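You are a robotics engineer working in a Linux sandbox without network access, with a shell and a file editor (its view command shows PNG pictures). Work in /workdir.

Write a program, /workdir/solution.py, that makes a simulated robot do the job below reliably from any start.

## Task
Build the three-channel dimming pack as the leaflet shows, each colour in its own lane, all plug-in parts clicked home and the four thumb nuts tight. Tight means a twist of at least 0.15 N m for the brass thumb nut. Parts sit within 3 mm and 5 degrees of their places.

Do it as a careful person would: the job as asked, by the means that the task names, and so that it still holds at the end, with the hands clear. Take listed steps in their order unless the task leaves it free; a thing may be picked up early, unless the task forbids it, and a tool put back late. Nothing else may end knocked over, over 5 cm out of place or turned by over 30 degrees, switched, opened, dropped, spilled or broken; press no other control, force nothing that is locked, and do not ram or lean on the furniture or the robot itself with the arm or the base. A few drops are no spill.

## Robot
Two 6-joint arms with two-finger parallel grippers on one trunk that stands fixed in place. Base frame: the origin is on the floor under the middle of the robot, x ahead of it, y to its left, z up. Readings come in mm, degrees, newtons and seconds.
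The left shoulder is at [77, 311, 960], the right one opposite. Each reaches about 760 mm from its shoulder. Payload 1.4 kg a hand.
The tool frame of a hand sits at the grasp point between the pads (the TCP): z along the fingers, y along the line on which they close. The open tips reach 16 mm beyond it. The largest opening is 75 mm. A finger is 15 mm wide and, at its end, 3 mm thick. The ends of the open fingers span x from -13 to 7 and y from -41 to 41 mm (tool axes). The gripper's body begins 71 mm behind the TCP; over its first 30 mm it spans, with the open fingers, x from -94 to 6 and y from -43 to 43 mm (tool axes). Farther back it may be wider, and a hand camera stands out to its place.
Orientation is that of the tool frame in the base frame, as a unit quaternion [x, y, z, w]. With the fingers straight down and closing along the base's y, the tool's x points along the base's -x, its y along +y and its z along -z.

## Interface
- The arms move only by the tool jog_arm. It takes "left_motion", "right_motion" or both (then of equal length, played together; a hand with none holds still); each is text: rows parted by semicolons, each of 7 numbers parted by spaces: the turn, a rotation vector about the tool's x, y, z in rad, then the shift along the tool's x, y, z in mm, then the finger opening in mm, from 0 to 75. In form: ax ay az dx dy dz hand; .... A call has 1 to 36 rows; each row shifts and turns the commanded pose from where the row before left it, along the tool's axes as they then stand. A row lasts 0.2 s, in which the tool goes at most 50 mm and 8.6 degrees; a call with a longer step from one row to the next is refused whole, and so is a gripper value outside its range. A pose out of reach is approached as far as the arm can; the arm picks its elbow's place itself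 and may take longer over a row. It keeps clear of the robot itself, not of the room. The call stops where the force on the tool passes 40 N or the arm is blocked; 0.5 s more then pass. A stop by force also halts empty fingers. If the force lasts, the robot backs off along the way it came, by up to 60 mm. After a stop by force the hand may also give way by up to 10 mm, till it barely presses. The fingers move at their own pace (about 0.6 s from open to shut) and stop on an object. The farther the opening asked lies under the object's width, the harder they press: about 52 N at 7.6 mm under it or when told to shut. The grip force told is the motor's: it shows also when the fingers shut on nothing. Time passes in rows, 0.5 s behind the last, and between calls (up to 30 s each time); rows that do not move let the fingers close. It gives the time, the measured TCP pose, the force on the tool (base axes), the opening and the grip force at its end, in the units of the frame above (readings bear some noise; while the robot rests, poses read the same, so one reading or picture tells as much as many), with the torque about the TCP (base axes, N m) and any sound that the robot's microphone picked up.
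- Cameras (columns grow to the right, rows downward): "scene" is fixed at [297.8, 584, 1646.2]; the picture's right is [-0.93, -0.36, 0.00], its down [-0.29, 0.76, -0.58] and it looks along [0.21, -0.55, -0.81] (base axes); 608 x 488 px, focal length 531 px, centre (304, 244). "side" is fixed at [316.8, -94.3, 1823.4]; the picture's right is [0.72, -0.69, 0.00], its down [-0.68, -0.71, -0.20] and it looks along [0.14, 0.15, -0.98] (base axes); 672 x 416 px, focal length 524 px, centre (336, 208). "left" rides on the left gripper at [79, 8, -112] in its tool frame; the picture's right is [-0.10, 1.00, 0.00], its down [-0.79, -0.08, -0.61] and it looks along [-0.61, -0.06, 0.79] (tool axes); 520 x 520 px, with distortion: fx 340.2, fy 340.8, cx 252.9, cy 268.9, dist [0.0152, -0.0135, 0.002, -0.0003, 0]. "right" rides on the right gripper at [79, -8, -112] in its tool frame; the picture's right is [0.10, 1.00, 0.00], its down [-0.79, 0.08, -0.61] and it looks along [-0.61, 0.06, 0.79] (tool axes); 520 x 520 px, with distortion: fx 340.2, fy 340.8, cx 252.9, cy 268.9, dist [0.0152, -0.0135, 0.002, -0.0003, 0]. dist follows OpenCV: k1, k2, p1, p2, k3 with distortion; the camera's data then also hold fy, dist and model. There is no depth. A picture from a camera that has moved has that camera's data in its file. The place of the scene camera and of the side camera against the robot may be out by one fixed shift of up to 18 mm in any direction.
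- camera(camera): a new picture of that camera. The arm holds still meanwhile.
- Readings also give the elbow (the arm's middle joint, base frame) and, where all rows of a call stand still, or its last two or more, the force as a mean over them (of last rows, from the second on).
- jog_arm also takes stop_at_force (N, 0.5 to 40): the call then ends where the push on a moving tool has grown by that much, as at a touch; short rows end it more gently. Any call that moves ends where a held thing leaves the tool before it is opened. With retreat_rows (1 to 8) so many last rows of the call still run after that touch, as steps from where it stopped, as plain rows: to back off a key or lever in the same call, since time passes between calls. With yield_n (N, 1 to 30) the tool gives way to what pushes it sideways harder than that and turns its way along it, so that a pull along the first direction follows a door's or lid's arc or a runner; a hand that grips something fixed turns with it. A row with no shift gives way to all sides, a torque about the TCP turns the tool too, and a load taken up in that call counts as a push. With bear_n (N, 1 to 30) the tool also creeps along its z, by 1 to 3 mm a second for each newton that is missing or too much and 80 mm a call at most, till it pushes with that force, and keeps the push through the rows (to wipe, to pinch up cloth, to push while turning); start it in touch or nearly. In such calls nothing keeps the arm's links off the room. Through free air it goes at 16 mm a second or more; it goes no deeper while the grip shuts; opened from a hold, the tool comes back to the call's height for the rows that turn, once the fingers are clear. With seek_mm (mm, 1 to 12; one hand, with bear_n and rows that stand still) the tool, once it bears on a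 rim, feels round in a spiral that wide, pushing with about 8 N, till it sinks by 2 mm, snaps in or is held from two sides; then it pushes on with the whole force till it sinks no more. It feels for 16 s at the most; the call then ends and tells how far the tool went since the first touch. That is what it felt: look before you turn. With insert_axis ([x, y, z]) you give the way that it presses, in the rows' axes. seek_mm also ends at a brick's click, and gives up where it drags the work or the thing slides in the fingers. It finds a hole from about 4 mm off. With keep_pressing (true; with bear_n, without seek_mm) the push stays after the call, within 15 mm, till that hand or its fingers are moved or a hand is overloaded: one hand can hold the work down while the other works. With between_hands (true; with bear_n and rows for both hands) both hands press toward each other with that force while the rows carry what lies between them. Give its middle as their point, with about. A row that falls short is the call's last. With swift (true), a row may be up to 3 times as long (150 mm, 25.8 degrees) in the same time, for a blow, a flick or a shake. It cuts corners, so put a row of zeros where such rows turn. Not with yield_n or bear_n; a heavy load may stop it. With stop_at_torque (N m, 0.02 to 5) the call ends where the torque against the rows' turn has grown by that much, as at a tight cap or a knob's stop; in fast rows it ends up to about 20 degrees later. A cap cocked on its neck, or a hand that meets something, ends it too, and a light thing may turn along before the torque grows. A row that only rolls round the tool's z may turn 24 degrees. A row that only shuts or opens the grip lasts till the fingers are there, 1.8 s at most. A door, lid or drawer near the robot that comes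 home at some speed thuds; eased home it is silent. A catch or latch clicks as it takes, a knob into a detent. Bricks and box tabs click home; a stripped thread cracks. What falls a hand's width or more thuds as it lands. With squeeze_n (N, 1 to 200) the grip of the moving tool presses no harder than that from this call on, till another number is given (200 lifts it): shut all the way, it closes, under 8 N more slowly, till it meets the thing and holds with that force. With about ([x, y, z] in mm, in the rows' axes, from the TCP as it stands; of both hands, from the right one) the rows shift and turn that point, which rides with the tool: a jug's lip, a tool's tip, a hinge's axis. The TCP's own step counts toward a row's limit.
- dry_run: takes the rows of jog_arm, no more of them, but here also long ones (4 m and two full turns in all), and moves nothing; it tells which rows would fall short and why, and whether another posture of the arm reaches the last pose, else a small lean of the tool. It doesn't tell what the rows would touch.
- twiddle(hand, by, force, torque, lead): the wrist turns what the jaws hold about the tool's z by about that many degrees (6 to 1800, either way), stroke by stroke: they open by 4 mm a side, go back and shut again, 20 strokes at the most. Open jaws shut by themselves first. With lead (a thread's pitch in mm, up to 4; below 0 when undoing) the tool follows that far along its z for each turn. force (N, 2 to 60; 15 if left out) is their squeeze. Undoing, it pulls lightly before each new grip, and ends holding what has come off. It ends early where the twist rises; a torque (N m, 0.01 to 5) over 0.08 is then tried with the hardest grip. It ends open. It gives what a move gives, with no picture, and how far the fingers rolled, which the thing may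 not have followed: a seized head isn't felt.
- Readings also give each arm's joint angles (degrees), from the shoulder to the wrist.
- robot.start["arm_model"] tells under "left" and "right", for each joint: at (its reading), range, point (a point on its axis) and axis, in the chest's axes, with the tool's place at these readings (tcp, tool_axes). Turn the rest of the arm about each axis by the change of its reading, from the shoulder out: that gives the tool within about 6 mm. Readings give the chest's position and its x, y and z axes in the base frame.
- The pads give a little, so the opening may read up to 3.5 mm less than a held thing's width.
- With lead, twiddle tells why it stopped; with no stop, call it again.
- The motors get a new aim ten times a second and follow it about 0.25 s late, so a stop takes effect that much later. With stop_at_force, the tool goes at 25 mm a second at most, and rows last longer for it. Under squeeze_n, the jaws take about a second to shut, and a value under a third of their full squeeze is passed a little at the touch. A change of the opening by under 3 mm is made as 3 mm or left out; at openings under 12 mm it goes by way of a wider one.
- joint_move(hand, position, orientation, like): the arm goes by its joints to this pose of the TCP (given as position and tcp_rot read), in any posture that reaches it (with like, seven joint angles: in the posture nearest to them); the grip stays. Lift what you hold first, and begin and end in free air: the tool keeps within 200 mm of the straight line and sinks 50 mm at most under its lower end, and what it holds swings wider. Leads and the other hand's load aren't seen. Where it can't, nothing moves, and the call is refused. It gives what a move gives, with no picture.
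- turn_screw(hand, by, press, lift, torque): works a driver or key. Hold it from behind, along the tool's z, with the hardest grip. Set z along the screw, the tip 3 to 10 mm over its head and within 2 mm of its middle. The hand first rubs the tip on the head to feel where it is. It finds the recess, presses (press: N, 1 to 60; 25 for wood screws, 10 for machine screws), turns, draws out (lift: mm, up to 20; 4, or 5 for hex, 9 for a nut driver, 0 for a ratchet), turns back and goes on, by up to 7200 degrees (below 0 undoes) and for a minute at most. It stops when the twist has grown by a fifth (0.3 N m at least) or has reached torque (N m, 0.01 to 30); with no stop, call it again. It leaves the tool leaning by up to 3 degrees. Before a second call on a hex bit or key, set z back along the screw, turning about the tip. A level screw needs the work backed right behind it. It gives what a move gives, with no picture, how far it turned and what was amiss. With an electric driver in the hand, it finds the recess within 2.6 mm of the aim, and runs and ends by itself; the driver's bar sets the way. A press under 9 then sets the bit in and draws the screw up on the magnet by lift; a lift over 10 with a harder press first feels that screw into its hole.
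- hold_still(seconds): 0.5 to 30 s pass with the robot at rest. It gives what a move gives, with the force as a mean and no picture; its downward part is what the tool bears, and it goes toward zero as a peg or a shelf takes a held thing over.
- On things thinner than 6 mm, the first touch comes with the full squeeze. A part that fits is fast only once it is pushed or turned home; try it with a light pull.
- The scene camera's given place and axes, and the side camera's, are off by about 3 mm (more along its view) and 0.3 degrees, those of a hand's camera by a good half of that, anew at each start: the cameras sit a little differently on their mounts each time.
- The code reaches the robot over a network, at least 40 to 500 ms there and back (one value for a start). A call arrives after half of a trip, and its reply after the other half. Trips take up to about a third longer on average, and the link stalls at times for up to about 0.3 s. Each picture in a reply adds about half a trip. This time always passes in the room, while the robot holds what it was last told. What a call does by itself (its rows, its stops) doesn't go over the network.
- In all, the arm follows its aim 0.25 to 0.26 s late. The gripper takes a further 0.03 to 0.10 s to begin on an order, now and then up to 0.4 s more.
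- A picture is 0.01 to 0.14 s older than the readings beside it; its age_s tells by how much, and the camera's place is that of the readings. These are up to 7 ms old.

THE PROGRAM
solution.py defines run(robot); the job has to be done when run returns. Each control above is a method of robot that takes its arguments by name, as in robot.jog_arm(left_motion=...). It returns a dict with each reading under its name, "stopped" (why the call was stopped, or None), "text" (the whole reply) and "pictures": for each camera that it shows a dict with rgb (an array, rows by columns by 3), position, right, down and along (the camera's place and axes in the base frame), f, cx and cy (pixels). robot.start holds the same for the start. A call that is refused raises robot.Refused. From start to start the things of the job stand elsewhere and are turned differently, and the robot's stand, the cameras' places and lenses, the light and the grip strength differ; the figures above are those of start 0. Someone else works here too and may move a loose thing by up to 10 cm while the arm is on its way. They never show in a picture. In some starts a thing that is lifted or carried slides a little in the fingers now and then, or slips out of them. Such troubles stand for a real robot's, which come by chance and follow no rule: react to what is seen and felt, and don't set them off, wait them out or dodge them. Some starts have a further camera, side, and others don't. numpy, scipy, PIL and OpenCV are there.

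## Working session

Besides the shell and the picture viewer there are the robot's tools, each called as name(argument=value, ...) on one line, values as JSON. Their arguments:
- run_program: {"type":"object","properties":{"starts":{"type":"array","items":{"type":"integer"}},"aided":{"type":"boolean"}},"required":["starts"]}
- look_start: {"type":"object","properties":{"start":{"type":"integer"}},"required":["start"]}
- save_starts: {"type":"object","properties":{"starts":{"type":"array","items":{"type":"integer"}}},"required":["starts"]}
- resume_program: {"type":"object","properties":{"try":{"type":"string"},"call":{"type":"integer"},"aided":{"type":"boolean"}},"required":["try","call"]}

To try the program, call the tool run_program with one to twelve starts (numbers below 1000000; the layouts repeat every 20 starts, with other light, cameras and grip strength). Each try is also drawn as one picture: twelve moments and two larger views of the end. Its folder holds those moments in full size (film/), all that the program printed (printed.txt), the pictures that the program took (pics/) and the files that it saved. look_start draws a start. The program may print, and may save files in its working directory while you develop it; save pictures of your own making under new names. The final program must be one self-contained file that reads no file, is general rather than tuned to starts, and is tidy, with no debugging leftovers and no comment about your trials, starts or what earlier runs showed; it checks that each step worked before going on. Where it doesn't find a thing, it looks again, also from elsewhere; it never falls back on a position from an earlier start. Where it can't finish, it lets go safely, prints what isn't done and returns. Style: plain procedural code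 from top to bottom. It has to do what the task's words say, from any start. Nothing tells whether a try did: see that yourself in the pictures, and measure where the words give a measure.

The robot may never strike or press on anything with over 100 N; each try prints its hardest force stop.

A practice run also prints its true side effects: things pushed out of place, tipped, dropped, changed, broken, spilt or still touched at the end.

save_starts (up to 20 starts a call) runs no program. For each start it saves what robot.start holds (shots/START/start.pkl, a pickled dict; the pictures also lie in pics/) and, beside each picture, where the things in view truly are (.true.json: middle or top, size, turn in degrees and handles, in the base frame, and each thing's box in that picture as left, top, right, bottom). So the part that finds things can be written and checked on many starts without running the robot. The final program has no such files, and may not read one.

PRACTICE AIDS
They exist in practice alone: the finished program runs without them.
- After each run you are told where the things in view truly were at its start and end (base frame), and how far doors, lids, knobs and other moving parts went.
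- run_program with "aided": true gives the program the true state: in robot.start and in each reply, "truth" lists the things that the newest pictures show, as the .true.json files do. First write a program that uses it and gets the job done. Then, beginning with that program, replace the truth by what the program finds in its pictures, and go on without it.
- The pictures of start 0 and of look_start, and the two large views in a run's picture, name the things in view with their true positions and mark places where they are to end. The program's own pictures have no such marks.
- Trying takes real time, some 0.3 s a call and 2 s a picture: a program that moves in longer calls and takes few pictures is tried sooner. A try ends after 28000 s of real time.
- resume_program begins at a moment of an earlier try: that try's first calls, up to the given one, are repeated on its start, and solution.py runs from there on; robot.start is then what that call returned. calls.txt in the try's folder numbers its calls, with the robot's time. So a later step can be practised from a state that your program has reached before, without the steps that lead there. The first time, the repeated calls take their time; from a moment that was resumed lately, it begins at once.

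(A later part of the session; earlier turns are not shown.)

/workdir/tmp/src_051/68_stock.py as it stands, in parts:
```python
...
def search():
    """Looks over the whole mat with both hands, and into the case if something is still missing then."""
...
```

View /workdir/tmp/ends_051_0.png

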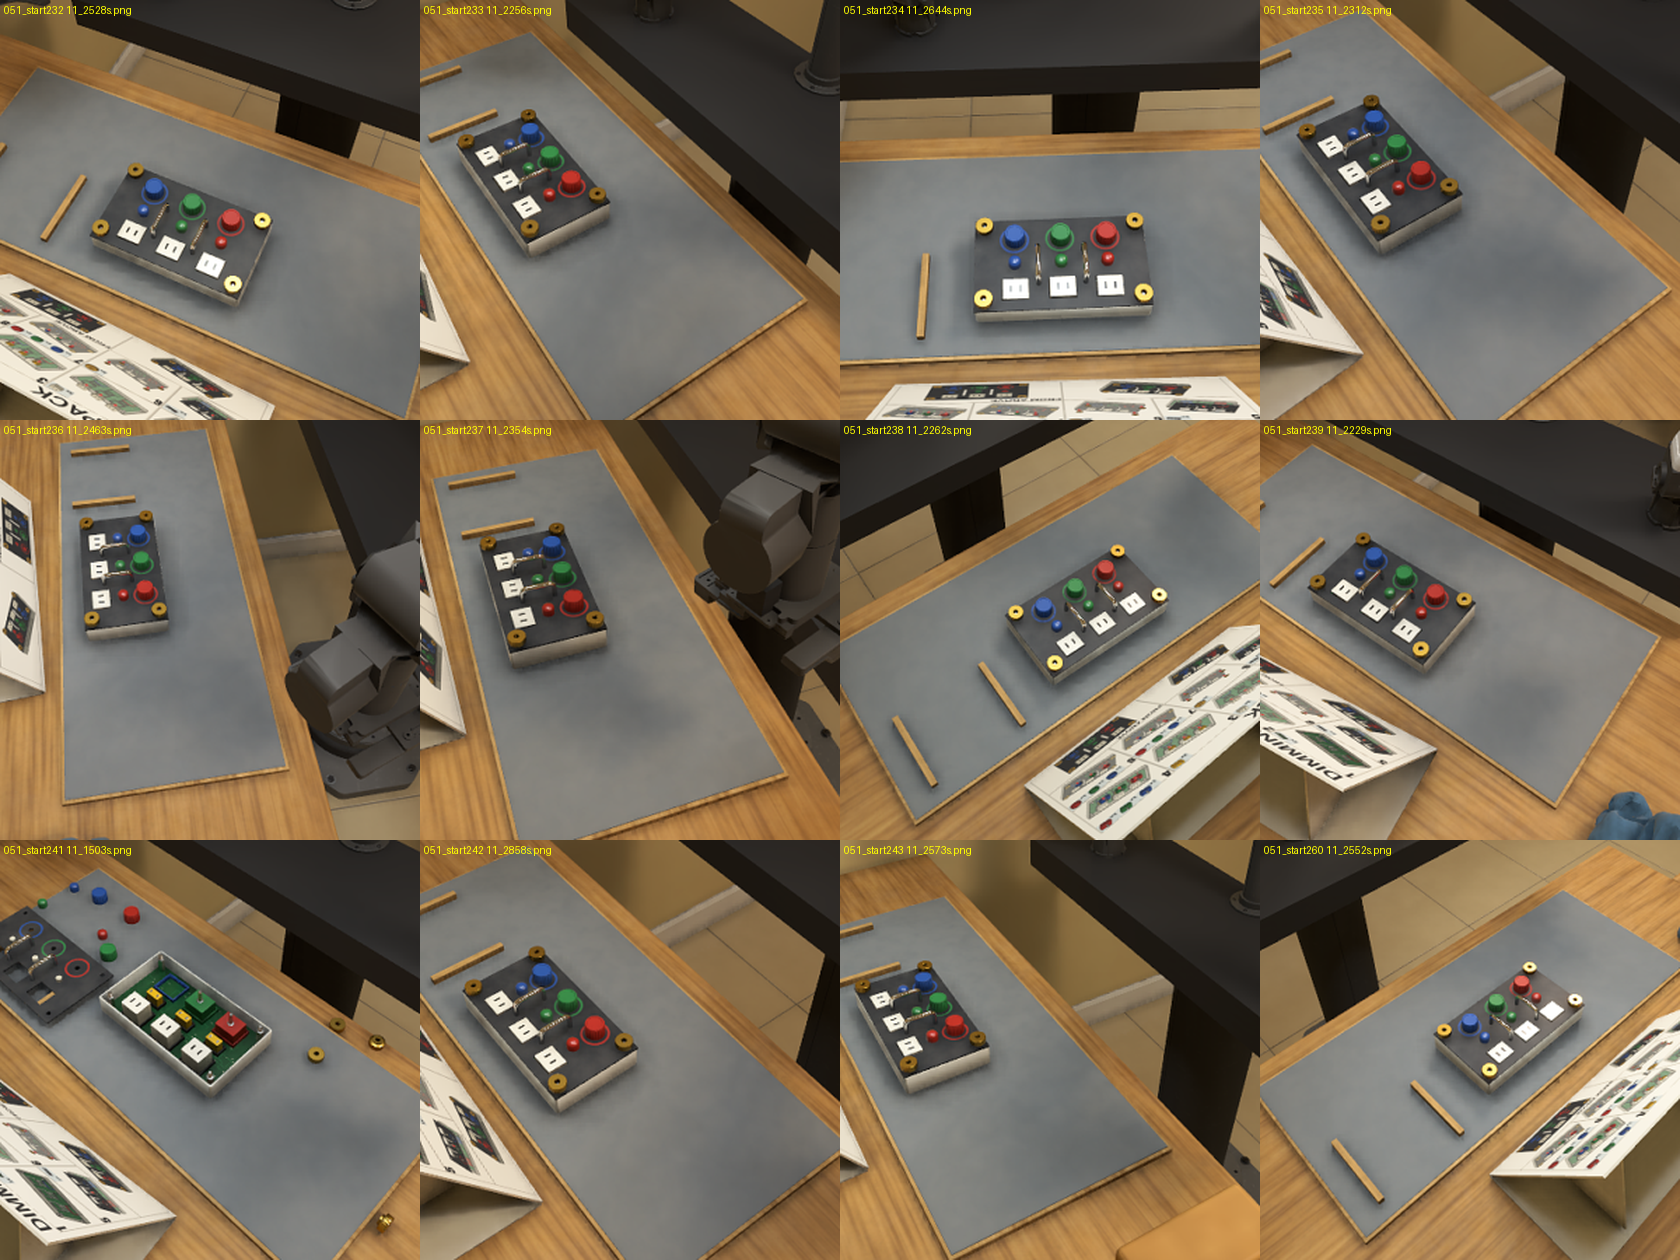

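View /workdir/runs/051_start241/film.png

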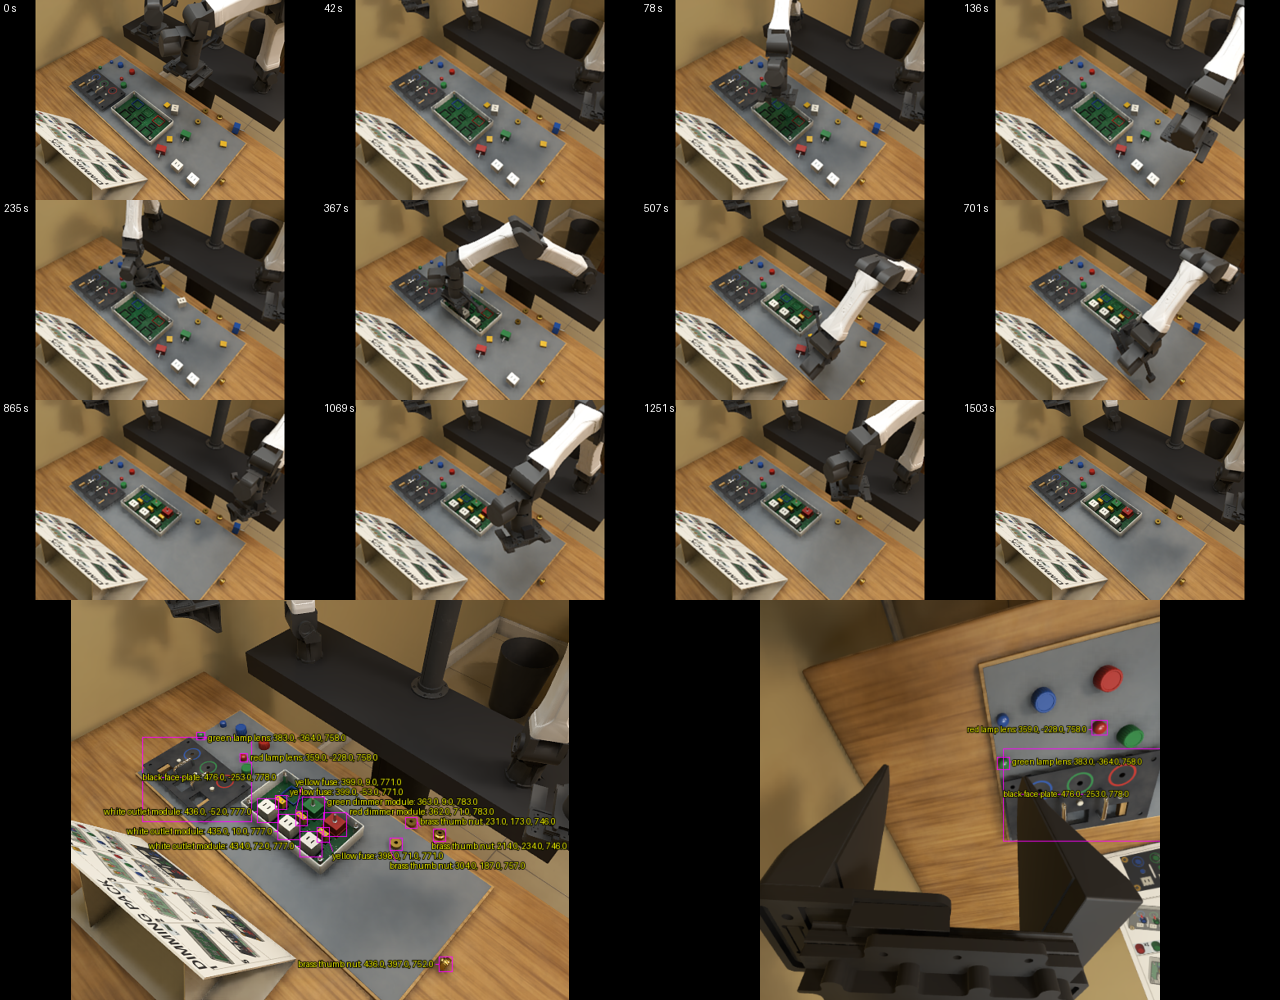

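```bash
cd /workdir/runs/051_start241 && awk '$2>835 && $2<905' calls.txt | tr '\n' ';' | cut -c1-2500; echo; ls pics | tail -3; python3 - <<'EOF'
import glob,json,re
cams=[l.split() for l in open('calls.txt') if 'camera' in l]
fs=sorted(f for f in glob.glob('pics/*.png'))
print(len(cams),len(fs),fs[:8])
for k,c in enumerate(cams):
    if 835<float(c[1])<905: print(k,c)
EOF
```

```text
592 836.9 s jog_arm;593 837.0 s camera;594 839.7 s jog_arm;595 839.8 s camera;596 842.4 s jog_arm;597 845.2 s jog_arm;598 845.4 s camera;599 847.6 s jog_arm;600 848.6 s jog_arm;601 849.9 s jog_arm;602 851.3 s jog_arm;603 852.4 s jog_arm;604 853.2 s joint_move;605 855.9 s jog_arm;606 856.0 s camera;607 858.5 s jog_arm;608 858.7 s camera;609 861.2 s jog_arm;610 861.3 s camera;611 865.4 s jog_arm;612 866.2 s joint_move;613 871.5 s jog_arm;614 871.6 s camera;615 872.9 s jog_arm;616 874.3 s jog_arm;617 875.4 s jog_arm;618 876.4 s jog_arm;619 877.4 s jog_arm;620 879.5 s jog_arm;621 880.9 s jog_arm;622 881.0 s camera;623 882.1 s jog_arm;624 883.5 s jog_arm;625 884.5 s jog_arm;626 885.5 s jog_arm;627 886.6 s jog_arm;628 887.4 s joint_move;629 889.9 s jog_arm;630 890.0 s camera;631 893.0 s jog_arm;632 894.0 s jog_arm;633 894.9 s joint_move;634 897.7 s jog_arm;635 897.8 s camera;636 900.0 s jog_arm;637 900.1 s camera;638 902.3 s jog_arm;639 902.4 s camera;640 903.8 s jog_arm;641 904.6 s joint_move;

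995_right.png
999_right.json
999_right.png
340 344 ['pics/000_left.png', 'pics/000_right.png', 'pics/000_scene.png', 'pics/000_side.png', 'pics/006_scene.png', 'pics/010_left.png', 'pics/013_left.png', 'pics/015_left.png']
158 ['593', '837.0', 's', 'camera']
159 ['595', '839.8', 's', 'camera']
160 ['598', '845.4', 's', 'camera']
161 ['606', '856.0', 's', 'camera']
162 ['608', '858.7', 's', 'camera']
163 ['610', '861.3', 's', 'camera']
164 ['614', '871.6', 's', 'camera']
165 ['622', '881.0', 's', 'camera']
166 ['630', '890.0', 's', 'camera']
167 ['635', '897.8', 's', 'camera']
168 ['637', '900.1', 's', 'camera']
169 ['639', '902.4', 's', 'camera']
```

```bash
cd /workdir/runs/051_start241 && ls pics | grep png | sort -n | awk -F_ '$1>600 && $1<645' | tr '\n' ' '; python3 - <<'EOF'
import glob,cv2,numpy as np
fs=sorted((f for f in glob.glob('pics/*.png') if 604<int(f[5:].split('_')[0])<633),key=lambda f:int(f[5:].split('_')[0]))
ims=[cv2.putText(cv2.imread(f),f[5:],(5,20),0,.7,(0,255,255),2) for f in fs][:6]
while len(ims)<6: ims.append(np.zeros_like(ims[0]))
cv2.imwrite('/workdir/tmp/a.png',np.vstack([np.hstack(ims[:3]),np.hstack(ims[3:])]))
EOF
```

```text
604_left.png 615_left.png 617_left.png 624_left.png 626_left.png 628_left.png 633_left.png 640_left.png 643_left.png 
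```

View /workdir/tmp/a.png

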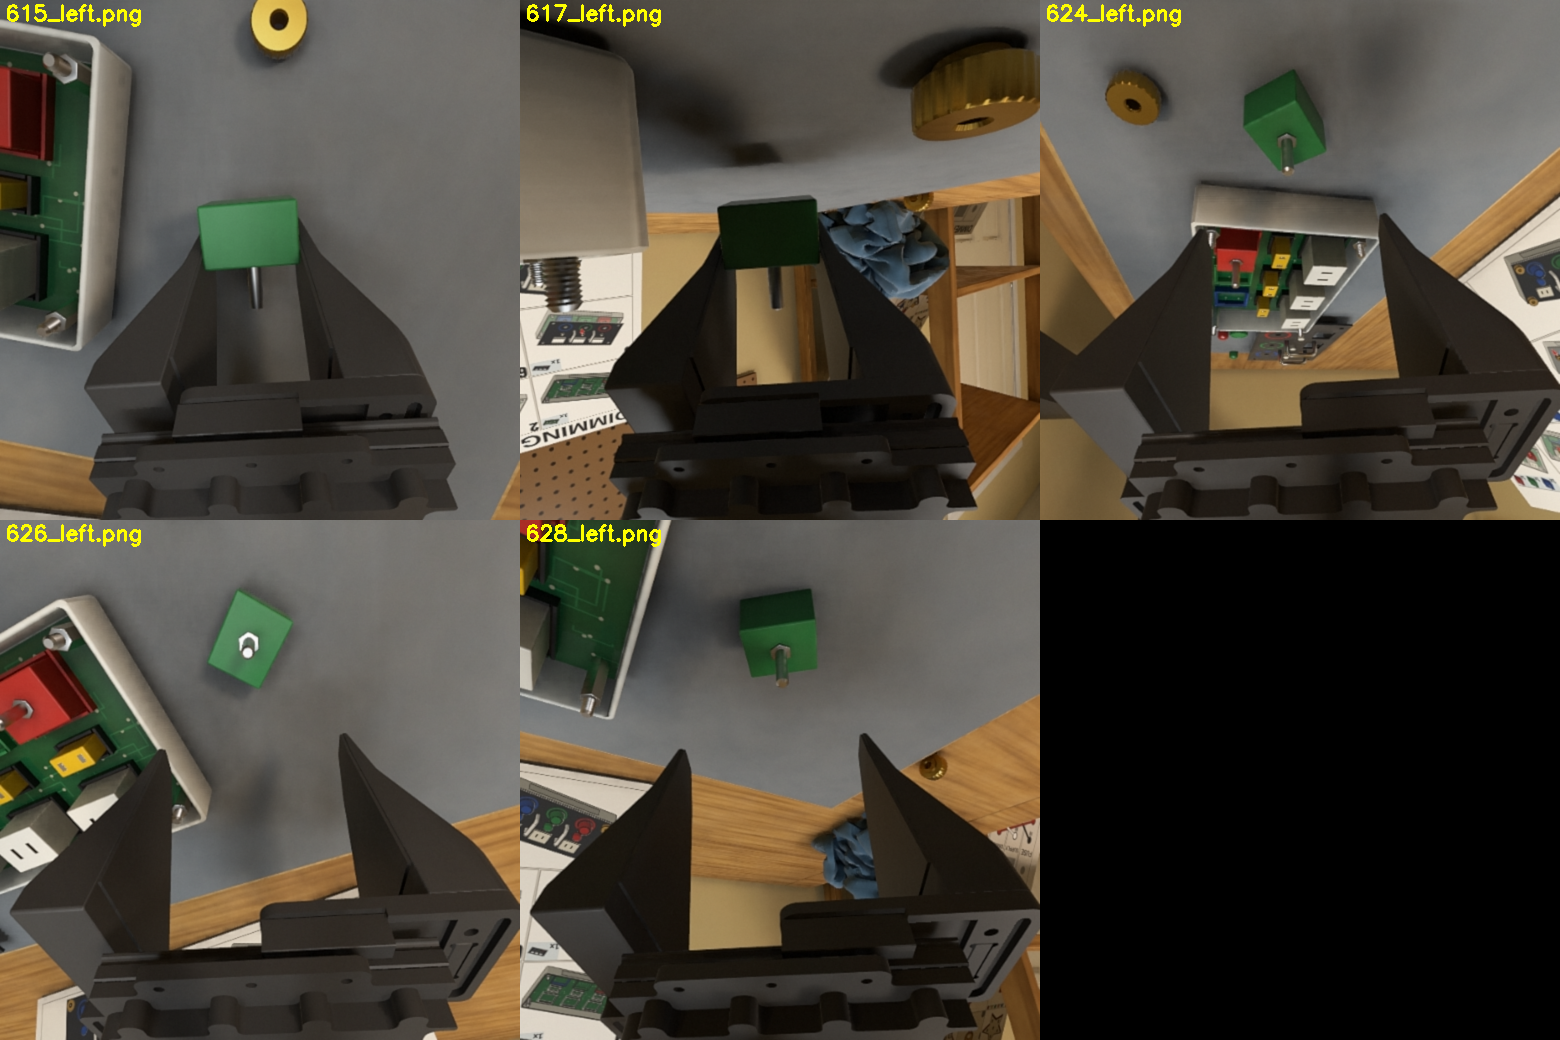

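```bash
cd /workdir && cat src/70_grasp.py
```

```text
# ---------------------------------------------------------------------------------------------------- choosing grasps

PINCH = np.array([-1., 0., 8.])
PAD = np.array([[x, 0, z] for x in np.arange(-7.5, 6, 1.5) for z in np.arange(-9, 14, 1.5)])
HALF_TURN = frame(turn=about(2, np.array([0, math.pi])))
OPENING, APPROACH, NO = 9., 26., -1e3


def grasps_of(name):
    """Tool poses in a part's frame, with the widths gripped, a merit, and a family that tells axis and angle."""
    if ('grasps', name) not in state:
        size, is_round, found = KINDS[name]['size'], KINDS[name]['round'], []
        for axis in (1,) if is_round else (1, 0):
            half = np.array([3.5 if is_round else size[1 - axis] / 2, size[2] / 2])
            offsets = [(u, 0, v) for u in np.arange(-6, 7, 2) for v in np.arange(-4, 5) * max(half[1] / 4, 2)]
            angles = np.repeat(np.arange(-180, 180, 4), len(offsets))
            poses = frame(np.tile(offsets, (90, 1)), tool_turn(0., angles * DEG)) @ frame(-PINCH)
            pads = carry(poses, PAD)[..., ::2]
            touch = (np.abs(pads) < half - .7).all(-1)
            share = touch.sum(1) * 1.5 ** 2 / min(170, 4 * (half - .7).prod())
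            middle = (pads * touch[..., None]).sum(1) / np.maximum(touch.sum(1), 1)[:, None]
            merit = 2 * np.minimum(share, 1) - np.abs(middle) @ [.1, .03] - .4 * (size[axis] < 15)
            keep = share > .36
            found.append((frame(turn=about(2, (1 - axis) * math.pi / 2)) @ poses[keep], np.full(keep.sum(), size[axis]),
                          merit[keep], angles[keep] + 1000 * axis))
        state['grasps', name] = dict(zip(('poses', 'widths', 'merits', 'families'), map(np.concatenate, zip(*found))))
    return state['grasps', name]


def symmetries(name):
    return frame(turn=about(2, np.arange(0, 360, 12) * DEG)) if KINDS[name]['round'] else HALF_TURN


def room_at(poses, gaps, tops):
    """Clearance of the open hand at each pose, over a height map or else over level ground at height 0."""
    room = np.zeros(len(poses))
    for gap in np.unique(gaps):
        points = hand_points(gap)
        for chunk in np.array_split(np.flatnonzero(gaps == gap), 1 + len(poses) // 2000):
            if tops is None:
                room[chunk] = (poses[chunk, 2, :3] @ points.T).min(1) + poses[chunk, 2, 3]
            else:
                room[chunk] = clearance(tops, poses[chunk], points)
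    return room


def ease(hand, poses, gaps, tops, wanted=True):
    """How well the hand can take each pose: about 0 at best, NO where it can't. With no hand, reach isn't checked."""
    scores, gaps = np.full(poses.shape[:-2], NO), np.broadcast_to(gaps, poses.shape[:-2])
    able = (poses[..., 2, 2] < -.55) & (np.abs(poses[..., 2, 1]) < .8) & wanted
    slack = np.full(able.sum(), 99.)
    if hand:
        slack = np.minimum(joint_slack(hand, poses[able]), joint_slack(hand, raised(poses[able], APPROACH)))
    able[able], slack = slack > 2, slack[slack > 2]
    room = room_at(poses[able], gaps[able], tops)
    merit = -np.maximum(1 - slack / 12, 0) ** 2 - np.maximum(1 - room / 4, 0) - .8 * (1 + poses[able][:, 2, 2])
    scores[able] = np.where(room > 1.2, merit, NO)
    return scores


def ease_at_seat(hand, poses, gaps, tops, wanted):
    """The same where a part is fitted: there the camera should look from above, and the arm should be short."""
    tilt = np.arcsin(-poses[..., 2, 0].clip(-1, 1)) / DEG
    reach = np.linalg.norm(poses[..., :2, 3] - SHOULDER[hand][:2], axis=-1)
    drawback = np.maximum((tilt - 12) / 20, 0) ** 2 + np.maximum((reach - 400) / 160, 0) ** 2
    return ease(hand, poses, gaps, tops, wanted) - drawback


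def best_of_families(scores, families, count):
    """Indices of the best feasible grasps, one of each family, spread over the families."""
    order = np.argsort(-scores)
    order = order[scores[order] > NO / 2]
    order = order[np.sort(np.unique(families[order], return_index=True)[1])]
    if len(order) > count:
        order = order[np.sort(np.unique(families[order] // 16, return_index=True)[1])]
    return order[:count]


def grounded(name, turn):
    """The part with that turn, its lowest point at height 0."""
    return raised(frame(turn=turn), -(turn[..., 2, :] @ KINDS[name]['shape']['corners'].T).min(-1))


def setting_down(name, rest):
    """For each grasp: how well it sets the part down in a resting pose, and the tool's pose for that.

    Where the hand can't lean far enough, the part is let go a little tipped and falls the rest of the way.
    """
    grasps = grasps_of(name)
    axes = (rest @ grasps['poses'])[:, :3, 1]
    tips = np.array([0, 3, -3, 6, -6, 9, -9, 12, -12, 15, -15])[:, None] * DEG
    turns = rotation((tips[..., None] * axes).reshape(-1, 3)).reshape(len(tips), -1, 3, 3) @ rest[:3, :3]
    tools = raised(grounded(name, turns), .6) @ grasps['poses']
    scores = ease(None, tools, grasps['widths'] + OPENING, None, np.abs(axes[:, 2]) < .1) - (tips / (11 * DEG)) ** 2
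    return scores.max(0), np.take_along_axis(tools, scores.argmax(0)[None, :, None, None], 0)[0]


def free_places(part):
    """Frames on the mat, turned every way, with nothing close by."""
    spots = np.array([[x, y, -MAT_DROP] for x in np.arange(-170, 90, 26) for y in np.arange(-350, 350, 28)])
    spots = frame(carry(state['station'], spots))
    tops = height_map(obstacles([part]) + state['reserved'], 4)
    spots = spots[clearance(tops, spots, np.vstack([circle(radius, 1, count=16) for radius in (0, 14, 28)])) > 0]
    return (spots[:, None] @ frame(turn=about(2, np.arange(0, 360, 20) * DEG))).reshape(-1, 4, 4)


def plan_staging(part, now, rest, wanted, tops):
    """The best way to set the part down, in a resting pose, where a wanted grasp can take it up again."""
    grasps, places = grasps_of(part['kind']), free_places(part)
    gaps = grasps['widths'] + OPENING
    setting, tools = setting_down(part['kind'], rest)
    takes, puts = np.full(len(places), NO), []
    for hand in HANDS:
        for turned in rest @ HALF_TURN:
            poses = turned @ grasps['poses']
            scores = wanted[hand] + grasps['merits'] + ease(None, poses, gaps, None, wanted[hand] > NO / 2)
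            for k in best_of_families(scores, grasps['families'], 5):
                takes = np.maximum(takes, scores[k] + ease(hand, places @ poses[k], gaps[k], tops, takes < scores[k]))
    for hand in HANDS:
        scores = now[hand].max(0) + grasps['merits'] + setting
        for k in best_of_families(scores, grasps['families'], 6):
            total = scores[k] + takes + ease(hand, places @ tools[k], gaps[k], tops, takes > NO / 2)
            total -= apart(places, part['pose']) / 1500
            puts.append((total.max(), hand, k, places[total.argmax()]))
    score, hand, k, place = max(puts, key=lambda put: put[0], default=(NO,) * 4)
    if score < NO / 2:
        return None
    turned = symmetries(part['kind'])[now[hand][:, k].argmax()]
    return dict(score=score, hand=hand, turned=turned, grasp=grasps['poses'][k], width=grasps['widths'][k],
                release=place @ tools[k] @ inverse(grasps['poses'][k]), rest=place @ rest)


def sight_blocked(hand, poses, tops):
    """Whether something comes near the line from each grasp point to the camera of the hand that hovers over it."""
    eyes = (raised(poses, APPROACH - 15) @ camera_mount(hand))[..., :3, 3]
    sight = np.moveaxis(np.linspace(poses[..., :3, 3], eyes, 32)[4:], 0, -2)
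    return clearance(tops, np.eye(4), sight) < 0


def ways_to_take(name, pose, tops):
    """For each hand: how well each grasp takes the part up, for each of its symmetries.

    After a setback the scores are shuffled a little, so that another way gets its turn.
    """
    grasps, ways = grasps_of(name), {}
    poses = pose @ symmetries(name)[:, None] @ grasps['poses']
    whims = .3 * min(state['setbacks'], 3) * np.random.default_rng(state['setbacks']).normal(size=(2, 80))
    for hand, whim in zip(HANDS, whims):
        ways[hand] = ease(hand, poses, grasps['widths'] + OPENING, tops) + whim[(grasps['families'] + 180) // 20]
        able = ways[hand] > NO / 2
        ways[hand][able] -= 1.5 * sight_blocked(hand, poses[able], tops)
    return ways


def plan_on_side(part, now, tops):
    """A way to lay the part on a side from which it can be stood upright."""
    name = part['kind']
    uprighting = dict.fromkeys(HANDS, setting_down(name, grounded(name, np.eye(3)))[0])
    plans = [plan_staging(part, now, grounded(name, about(axis, side * math.pi / 2)), uprighting, tops)
             for axis in ((1,) if KINDS[name]['round'] else (0, 1)) for side in (-1, 1)]
    return max(filter(None, plans), key=lambda plan: plan['score'], default=None)


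def plan_aside(part):
    """A way to move a part to a free place, upright if that can be had.

    Where no grasp fits, the part is taken farther from the robot than its middle, or askew so that the closing
    fingers turn or right it.
    """
    name, tops = part['kind'], height_map(obstacles([part]))
    steep = grasps_of(name)['poses'][:, 2, 2] < -.99
    lies = [part['pose']] + ([] if part['resting'] else [levelled(name, part['pose'])])
    twists = (0,) if KINDS[name]['round'] else (0, 15, -15, 30, -30, 45, -45)
    turns = [nudged(lie, [0, 0, 0, 0, 0, twist * DEG]) for lie in lies for twist in twists]
    ways = [(shift + np.linalg.norm(step_between(part['pose'], turned)) * KINDS[name]['size'].max(), shift, turned)
            for shift in (0, 3, 6, 9) for turned in turns]
    for askew, shift, turned in sorted(ways, key=lambda way: way[0] + way[1]):
        now = ways_to_take(name, frame([shift, 0, 0]) @ turned, tops)
        if max(scores.max() for scores in now.values()) < NO / 2:
            continue
        plan = (plan_staging(part, now, grounded(name, np.eye(3)), dict.fromkeys(HANDS, np.where(steep, 0, NO)), tops)
                or plan_on_side(part, now, tops)
                or plan_staging(part, now, grounded(name, turned[:3, :3]), dict.fromkeys(HANDS, 0. * steep), tops))
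        if plan:
            held = turned @ plan['turned']
            return dict(plan, turned=inverse(part['pose']) @ held, grasp=frame(shift * held[0, :3]) @ plan['grasp'],
                        askew=round(askew, 1))


def plan_putting_away(hand):
    """A way to be rid of the held part: on a free place close by, or else where it came from."""
    part = state[hand]['held']
    plan = dict(hand=hand, grasp=inverse(part['grip']), release=part['pose'], rest=part['pose'])
    if part['kind'] in KINDS:
        lie = grounded(part['kind'], levelled(part['kind'], part['pose'])[:3, :3])
        rests, tops = free_places(part) @ lie, height_map(obstacles())
        for height in (.6, 4, 8):
            tools = raised(rests, height) @ plan['grasp']
            scores = ease(hand, tools, part['gap'] + OPENING, tops) - apart(rests, tool_pose(hand)) / 500
            if scores.max(initial=NO) > NO / 2:
                return dict(plan, release=raised(rests[scores.argmax()], height), rest=rests[scores.argmax()])
    return plan


def plan_move(part, seat):
    """How to bring a part to its seat, or a step nearer to it: a plan with a release pose is such a step."""
    name, grasps = part['kind'], grasps_of(part['kind'])
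    turns, tops = symmetries(name)[:, None], height_map(obstacles([part]))
    now = ways_to_take(name, part['pose'], tops)
    on_axis = (np.abs(grasps['families'] - 1008) <= 12) & (np.abs(carry(grasps['poses'], [PINCH])[:, 0, 0]) < 1)
    margin = (2, 3.5)[state['setbacks'] % 2] * (name in SOCKETS)
    seated, wanted = seat @ turns @ grasps['poses'], on_axis | (name != 'nut')
    there = {hand: ease_at_seat(hand, seated, grasps['widths'] + 5, tops + margin, wanted) for hand in HANDS}
    if name == 'nut':
        there = {hand: scores + np.minimum((scores > NO / 2).sum(0) - 13, 0) / 5 for hand, scores in there.items()}
    totals = {hand: now[hand].max(0) + there[hand].max(0) + grasps['merits'] for hand in HANDS}
    hand = max(HANDS, key=lambda hand: totals[hand].max())
    k = totals[hand].argmax()
    direct = dict(score=totals[hand][k], hand=hand, turned=turns[now[hand][:, k].argmax(), 0], grasp=grasps['poses'][k],
                  width=grasps['widths'][k], seat=seat @ turns[there[hand][:, k].argmax(), 0])
    ideal = max((there[hand] + grasps['merits']).max() for hand in HANDS)
    if direct['score'] > -1.5 and there[hand][:, k].max() + grasps['merits'][k] > ideal - .9:
        return direct
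    plan = plan_staging(part, now, grounded(name, np.eye(3)), {hand: there[hand].max(0) for hand in HANDS}, tops)
    if direct['score'] > -1.5 and not (plan and plan['score'] > 1 and not part.get('staged')):
        return direct
    plan = plan or plan_on_side(part, now, tops)
    return direct if direct['score'] > NO / 2 and (not plan or part.get('staged', 0) > 3) else plan
```

```bash
cd /workdir/runs/051_start241 && python3 - <<'EOF'
import glob,cv2,numpy as np,json
fs=sorted((f for f in glob.glob('pics/*.png') if not f.startswith('pics/000')),key=lambda f:int(f[5:].split('_')[0]))[161:167]
print(fs); print(open(fs[3].replace('png','json')).read())
ims=[cv2.putText(cv2.imread(f),f[5:],(5,20),0,.7,(0,255,255),2) for f in fs][:6]
cv2.imwrite('/workdir/tmp/a.png',np.vstack([np.hstack(ims[:3]),np.hstack(ims[3:])]))
EOF
cd /workdir; for r in runs/0[3-5]*_start{221,201,181,161,141,121,101,81,61,41,21,1}; do [ -f $r/log.txt ] && { echo $r; grep -h -A8 "plan blue dimmer" $r/log.txt | grep -v anchor | head -7 | cut -c1-190; }; done 2>/dev/null | tail -60
```

```text
['pics/658_left.png', 'pics/660_left.png', 'pics/662_left.png', 'pics/667_left.png', 'pics/675_left.png', 'pics/683_left.png']
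{"position": [186.8, 319.6, 930.8], "right": [0.8785, 0.4077, 0.249], "down": [0.373, -0.9111, 0.1756], "along": [0.2984, -0.0614, -0.9524], "f": 340.2, "cx": 252.9, "cy": 268.9, "fy": 340.8, "dist": [0.0152, -0.0135, 0.002, -0.0003, 0], "model": "radial", "age_s": 0.04}
runs/049_start221
runs/050_start221
[1168 c826 v230] plan blue dimmer [-178.1  307.5   -0.3] tilt 90 score 0.74 lead 0.34 marks 0.86 sunk -0.38 None
[1168 c826 v230] aside ('left', np.float64(36.0), '1.7', 't-21 y-58', 't-22 y100', array([-170.  ,  322.  ,    5.25]))
[1179 c830 v231]     refit dimmer [0.54 0.54] match 0.81 n 117 col 1.00 [ 0.34 -2.85  1.19 -2.21 -1.31 -1.13]
[1181 c832 v231]     creep [1.02 0.49 0.07 0.37 0.07 0.14]
[1186 c836 v231]     creep [-0.32  0.14  0.57 -0.29  0.13 -0.3 ]
[1188 c837 v231]     shut 40.9 for 36.0 7.5
[1189 c839 v232] TROUBLE the dimmer has slipped
runs/045_start181
[1015 c697 v206] plan blue dimmer [-177.4  310.3    1. ] tilt 90 score 0.73 lead 0.33 marks 0.86 sunk -1.67 None
[1015 c697 v206] aside ('left', np.float64(36.0), '1.8', 't-21 y-57', 't-22 y100', array([-170.  ,  322.  ,    5.25]))
[1025 c701 v207]     refit dimmer [0.26 0.41] match 0.75 n 118 col 1.00 [ 0.64 -2.51 -0.25 -3.81 -1.96 -1.32]
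[1027 c702 v207]     creep [ 0.18  0.62 -0.13  0.35  0.12  0.42]
[1032 c706 v207]     creep [-0.13  0.04  0.36 -0.14 -0.26 -0.24]
[1034 c707 v207]     shut 35.7 for 36.0 14.0
[1035 c709 v208]     refit dimmer [0.23 0.24 0.11 0.03] match 0.77 n 107 col 1.00 [-0.31  1.21 -0.88  2.14  1.39  0.87]
runs/043_start141
[1207 c764 v214] plan blue dimmer [-173.6  311.7    0.6] tilt 90 score 0.72 lead 0.33 marks 0.86 sunk -1.21 None
[1207 c764 v214] aside ('left', np.float64(36.0), '1.8', 't-20 y-58', 't-22 y100', array([-170.  ,  322.  ,    5.25]))
[1218 c768 v215]     refit dimmer [0.52 0.53] match 0.83 n 131 col 1.00 [-0.41 -2.45  0.57 -1.28 -2.42 -1.17]
[1220 c769 v215]     creep [ 0.48 -0.88 -1.06 -0.23  0.   -0.07]
[1226 c774 v215]     creep [-0.02 -0.29  0.47  0.21 -0.09 -0.27]
[1228 c775 v215]     shut 29.7 for 36.0 8.5
[1228 c775 v215] TROUBLE the fingers missed the dimmer
runs/039_start101
[843 c619 v172] plan blue dimmer [-178.   310.     0.5] tilt 90 score 0.75 lead 0.34 marks 0.86 sunk -1.15 None
[843 c619 v172] aside ('left', np.float64(36.0), '1.7', 't-21 y-58', 't-22 y100', array([-170.  ,  322.  ,    5.25]))
[853 c623 v173]     refit dimmer [0.43 0.41] match 0.76 n 115 col 1.00 [-2.41 -1.46 -0.45 -1.38  1.76 -0.56]
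[855 c625 v173]     creep [-1.32 -0.24  0.47 -0.2   0.36  0.19]
[862 c632 v173]     creep [-0.21  0.97  0.66 -0.1  -0.28  0.42]
[864 c633 v173]     shut 38.8 for 36.0 13.2
[865 c635 v174]     refit dimmer [-0.37 -0.34 -0.49 -0.49] match 0.27 n 114 col 1.00 [-0.21 -0.37  1.53  0.25  0.15  0.04]
runs/036_start41
[932 c569 v179] plan blue dimmer [-177.1  308.7    0.9] tilt 90 score 0.77 lead 0.35 marks 0.86 sunk -1.39 None
[932 c569 v179] aside ('left', np.float64(36.0), '1.8', 't-20 y-58', 't-22 y100', array([-170.  ,  322.  ,    5.25]))
[941 c571 v180]     refit dimmer [0.42 0.18] match 0.80 n 143 col 1.00 [  1.09  -1.47   2.02   3.74 -14.38   1.07]
[946 c574 v180]     creep [1.06 0.1  0.42 0.01 0.44 0.18]
[952 c579 v180]     creep [-0.68  0.41 -0.96  0.14 -0.39 -0.06]
[952 c580 v180]   !! jog_arm stopped in row 1 (left hand): the force on the tool passed its limit at 40 N (the readings are from after the stop); the commanded pose is now the measured one [
[953 c580 v180]     shut 44.6 for 36.0 0.0
runs/033_start21
runs/035_start21
[1212 c681 v213] plan blue dimmer [-181.7  309.4    0.8] tilt 90 score 0.71 lead 0.33 marks 0.87 sunk -1.47 None
[1227 c687 v216]   examined blue dimmer [-182.1  309.5    1.1] tilt 90 score 0.68 lead 0.33 marks 0.87 sunk -1.78 3 views
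[1227 c687 v216] plan blue dimmer [-182.1  309.5    1.1] tilt 90 score 0.68 lead 0.33 marks 0.87 sunk -1.78 None
[1241 c693 v219]   examined blue dimmer [-182.2  309.4    1.4] tilt 90 score 0.67 lead 0.33 marks 0.87 sunk -2.08 3 views
[1241 c693 v219] plan blue dimmer [-182.2  309.4    1.4] tilt 90 score 0.67 lead 0.33 marks 0.87 sunk -2.08 None
[1256 c699 v222]   examined blue dimmer [-182.3  308.8    1. ] tilt 90 score 0.69 lead 0.33 marks 0.86 sunk -1.72 3 views
[1256 c699 v222] plan blue dimmer [-182.3  308.8    1. ] tilt 90 score 0.69 lead 0.33 marks 0.86 sunk -1.72 None
```

View /workdir/tmp/a.png

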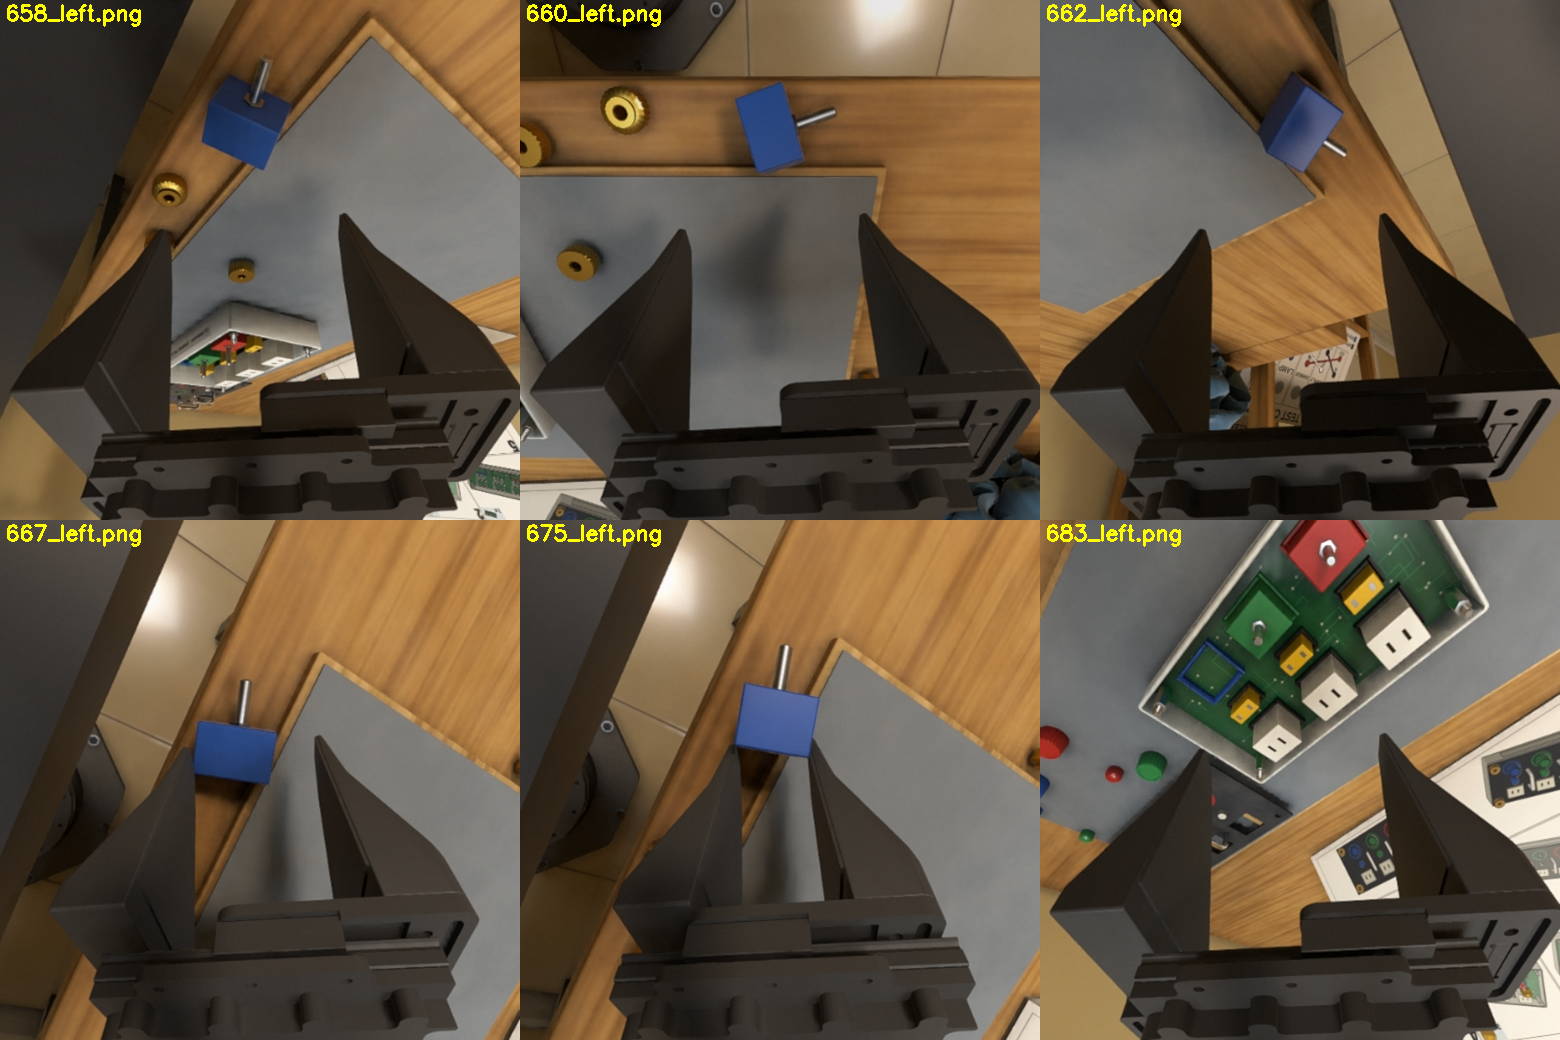

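```bash
cd /workdir && python3 - <<'EOF'
import glob,re
for f in sorted(glob.glob('runs/0[345]*_start*/log.txt')):
    if int(f[5:8])<36: continue
    L=[l for l in open(f) if 'anchor' not in l and 'creep' not in l]
    s=int(re.search(r'start(\d+)',f)[1])
    for i,l in enumerate(L):
        m=re.search(r'shut ([\d.]+) for ([\d.]+) ([\d.]+)',l)
        if m and float(m[3])<22:
            p=next((x for x in L[i::-1] if 'plan ' in x or 'examined' in x),''); a=next((x for x in L[i::-1] if 'aside' in x),'')
            nx=next((x for x in L[i+1:i+5] if 'TROUBLE' in x),'').split('TROUBLE')[-1].strip()
            print(f[5:17],'L%d'%(s%20),l.split(']')[0],re.sub(r'score.*','',p.split(']',1)[1]).strip(),re.findall(r"'t[^']*'",a)[:1],m[1],m[2],'|',nx)
EOF
echo; grep -h "TROUBLE" runs/0{39,40,41,42,43,45,50}_start*/log.txt | sed 's/.*TROUBLE//' | cut -c1-70 | sort | uniq -c | sort -rn
```

```text
036_start41/ L1 [953 c580 v180 plan blue dimmer [-177.1  308.7    0.9] tilt 90 ["'t-20 y-58'"] 44.6 36.0 | the dimmer has slipped
036_start49/ L9 [1527 c1068 v343 plan blue dimmer [-207.8  394.4   -5.3] tilt 90 ["'t-22 y-73'"] 38.4 36.0 | 
036_start56/ L16 [2413 c1546 v461 plan yellow nut [  70.3 -127.3    1.9] tilt 90 ["'t9 y30'"] 0.0 24.0 | the fingers missed the nut
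036_start56/ L16 [2516 c1615 v487 plan yellow nut [  70.1 -128.7    1.9] tilt 90 ["'t13 y29'"] 23.0 24.0 | 
036_start59/ L19 [1794 c1122 v330 plan yellow nut [-222.2  319.6  -10.5] tilt 32 ["'t-28 y3'"] 23.1 24.0 | 
039_start101 L1 [864 c633 v173 plan blue dimmer [-178.   310.     0.5] tilt 90 ["'t-21 y-58'"] 38.8 36.0 | 
039_start110 L10 [930 c627 v166 plan yellow fuse [230.2 396.4 -10.6] tilt 90 ["'t34 y-10'"] 25.9 24.0 | 
039_start119 L19 [2017 c1268 v366 plan yellow nut [-218.6  322.8  -11.3] tilt 174 ["'t-28 y6'"] 22.8 24.0 | 
040_start136 L16 [858 c635 v153 plan yellow fuse [-61.9 324.   -9.5] tilt 88 ["'t22 y81'"] 23.3 24.0 | the left arm was stopped: stopped in row 4 (left hand): the held thing left the tool; the commanded pose is now the measured one
043_start141 L1 [1228 c775 v215 plan blue dimmer [-173.6  311.7    0.6] tilt 90 ["'t-20 y-58'"] 29.7 36.0 | the fingers missed the dimmer
043_start149 L9 [1262 c858 v229 plan blue dimmer [-201.   393.9   -5.3] tilt 90 ["'t-22 y-70'"] 38.9 36.0 | 
043_start150 L10 [935 c617 v176 plan yellow fuse [242.7 393.6 -10.5] tilt 92 ["'t34 y-12'"] 25.9 24.0 | 
043_start159 L19 [1857 c1203 v322 plan yellow nut [-220.6  322.5  -10.6] tilt 32 ["'t-28 y2'"] 22.4 24.0 | 
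045_start176 L16 [810 c545 v145 plan yellow fuse [-74.8 314.8 -10.5] tilt 88 ["'t10 y81'"] 16.9 24.0 | the fingers missed the fuse
045_start176 L16 [930 c624 v171 plan yellow fuse [-68.1 314.2  -8.7] tilt 90 ["'t-34 y104'"] 11.4 12.0 | 
045_start181 L1 [1034 c707 v207 plan blue dimmer [-177.4  310.3    1. ] tilt 90 ["'t-21 y-57'"] 35.7 36.0 | 
045_start199 L19 [1829 c1085 v290 plan yellow nut [-219.4  324.4   -9. ] tilt 175 ["'t-28 y1'"] 19.8 24.0 | the left arm was stopped: stopped in row 4 (left hand): the held thing left the tool; the commanded pose is now the measured one
049_start230 L10 [1277 c863 v247 plan yellow fuse [239.7 392.5 -10.1] tilt 87 ["'t34 y3'"] 27.6 24.0 | 
050_start221 L1 [1188 c837 v231 plan blue dimmer [-178.1  307.5   -0.3] tilt 90 ["'t-21 y-58'"] 40.9 36.0 | the dimmer has slipped
050_start230 L10 [1030 c718 v189 plan yellow fuse [246.9 389.3 -10.1] tilt 118 ["'t37 y44'"] 31.2 24.0 | 

     27  injected loss
     16  the case did not follow
     13  the dimmer did not go home
     10  the outlet did not go home
      9  the knob did not go home
      9  the fuse did not go home
      9  the fingers missed the dimmer
      7  the plate is out of reach
      7  the lens did not go home
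      7  the fingers missed the fuse
      7  the case was not found again
      6  no yellow nut was found
      3  the nut is no longer there
      3  the left arm was stopped: stopped in row 4 (left hand): the held thin
      3  the fuse is no longer there
      3  the dimmer is no longer there
      2  the right arm was stopped: stopped in row 4 (right hand): the held th
      2  the right arm cannot bring the nut to its seat
      2  the outlet is no longer there
      2  the left arm fell short of its goal
      1  the right arm was stopped: stopped in row 6 (right hand): the held th
      1  the right arm was stopped: stopped in row 5 (right hand): the held th
      1  the nut did not get tight
      1  the left arm was stopped: stopped in row 5 (left hand): the held thin
      1  the fingers missed the nut
      1  the dimmer has slipped
      1  the case could not be made out
```

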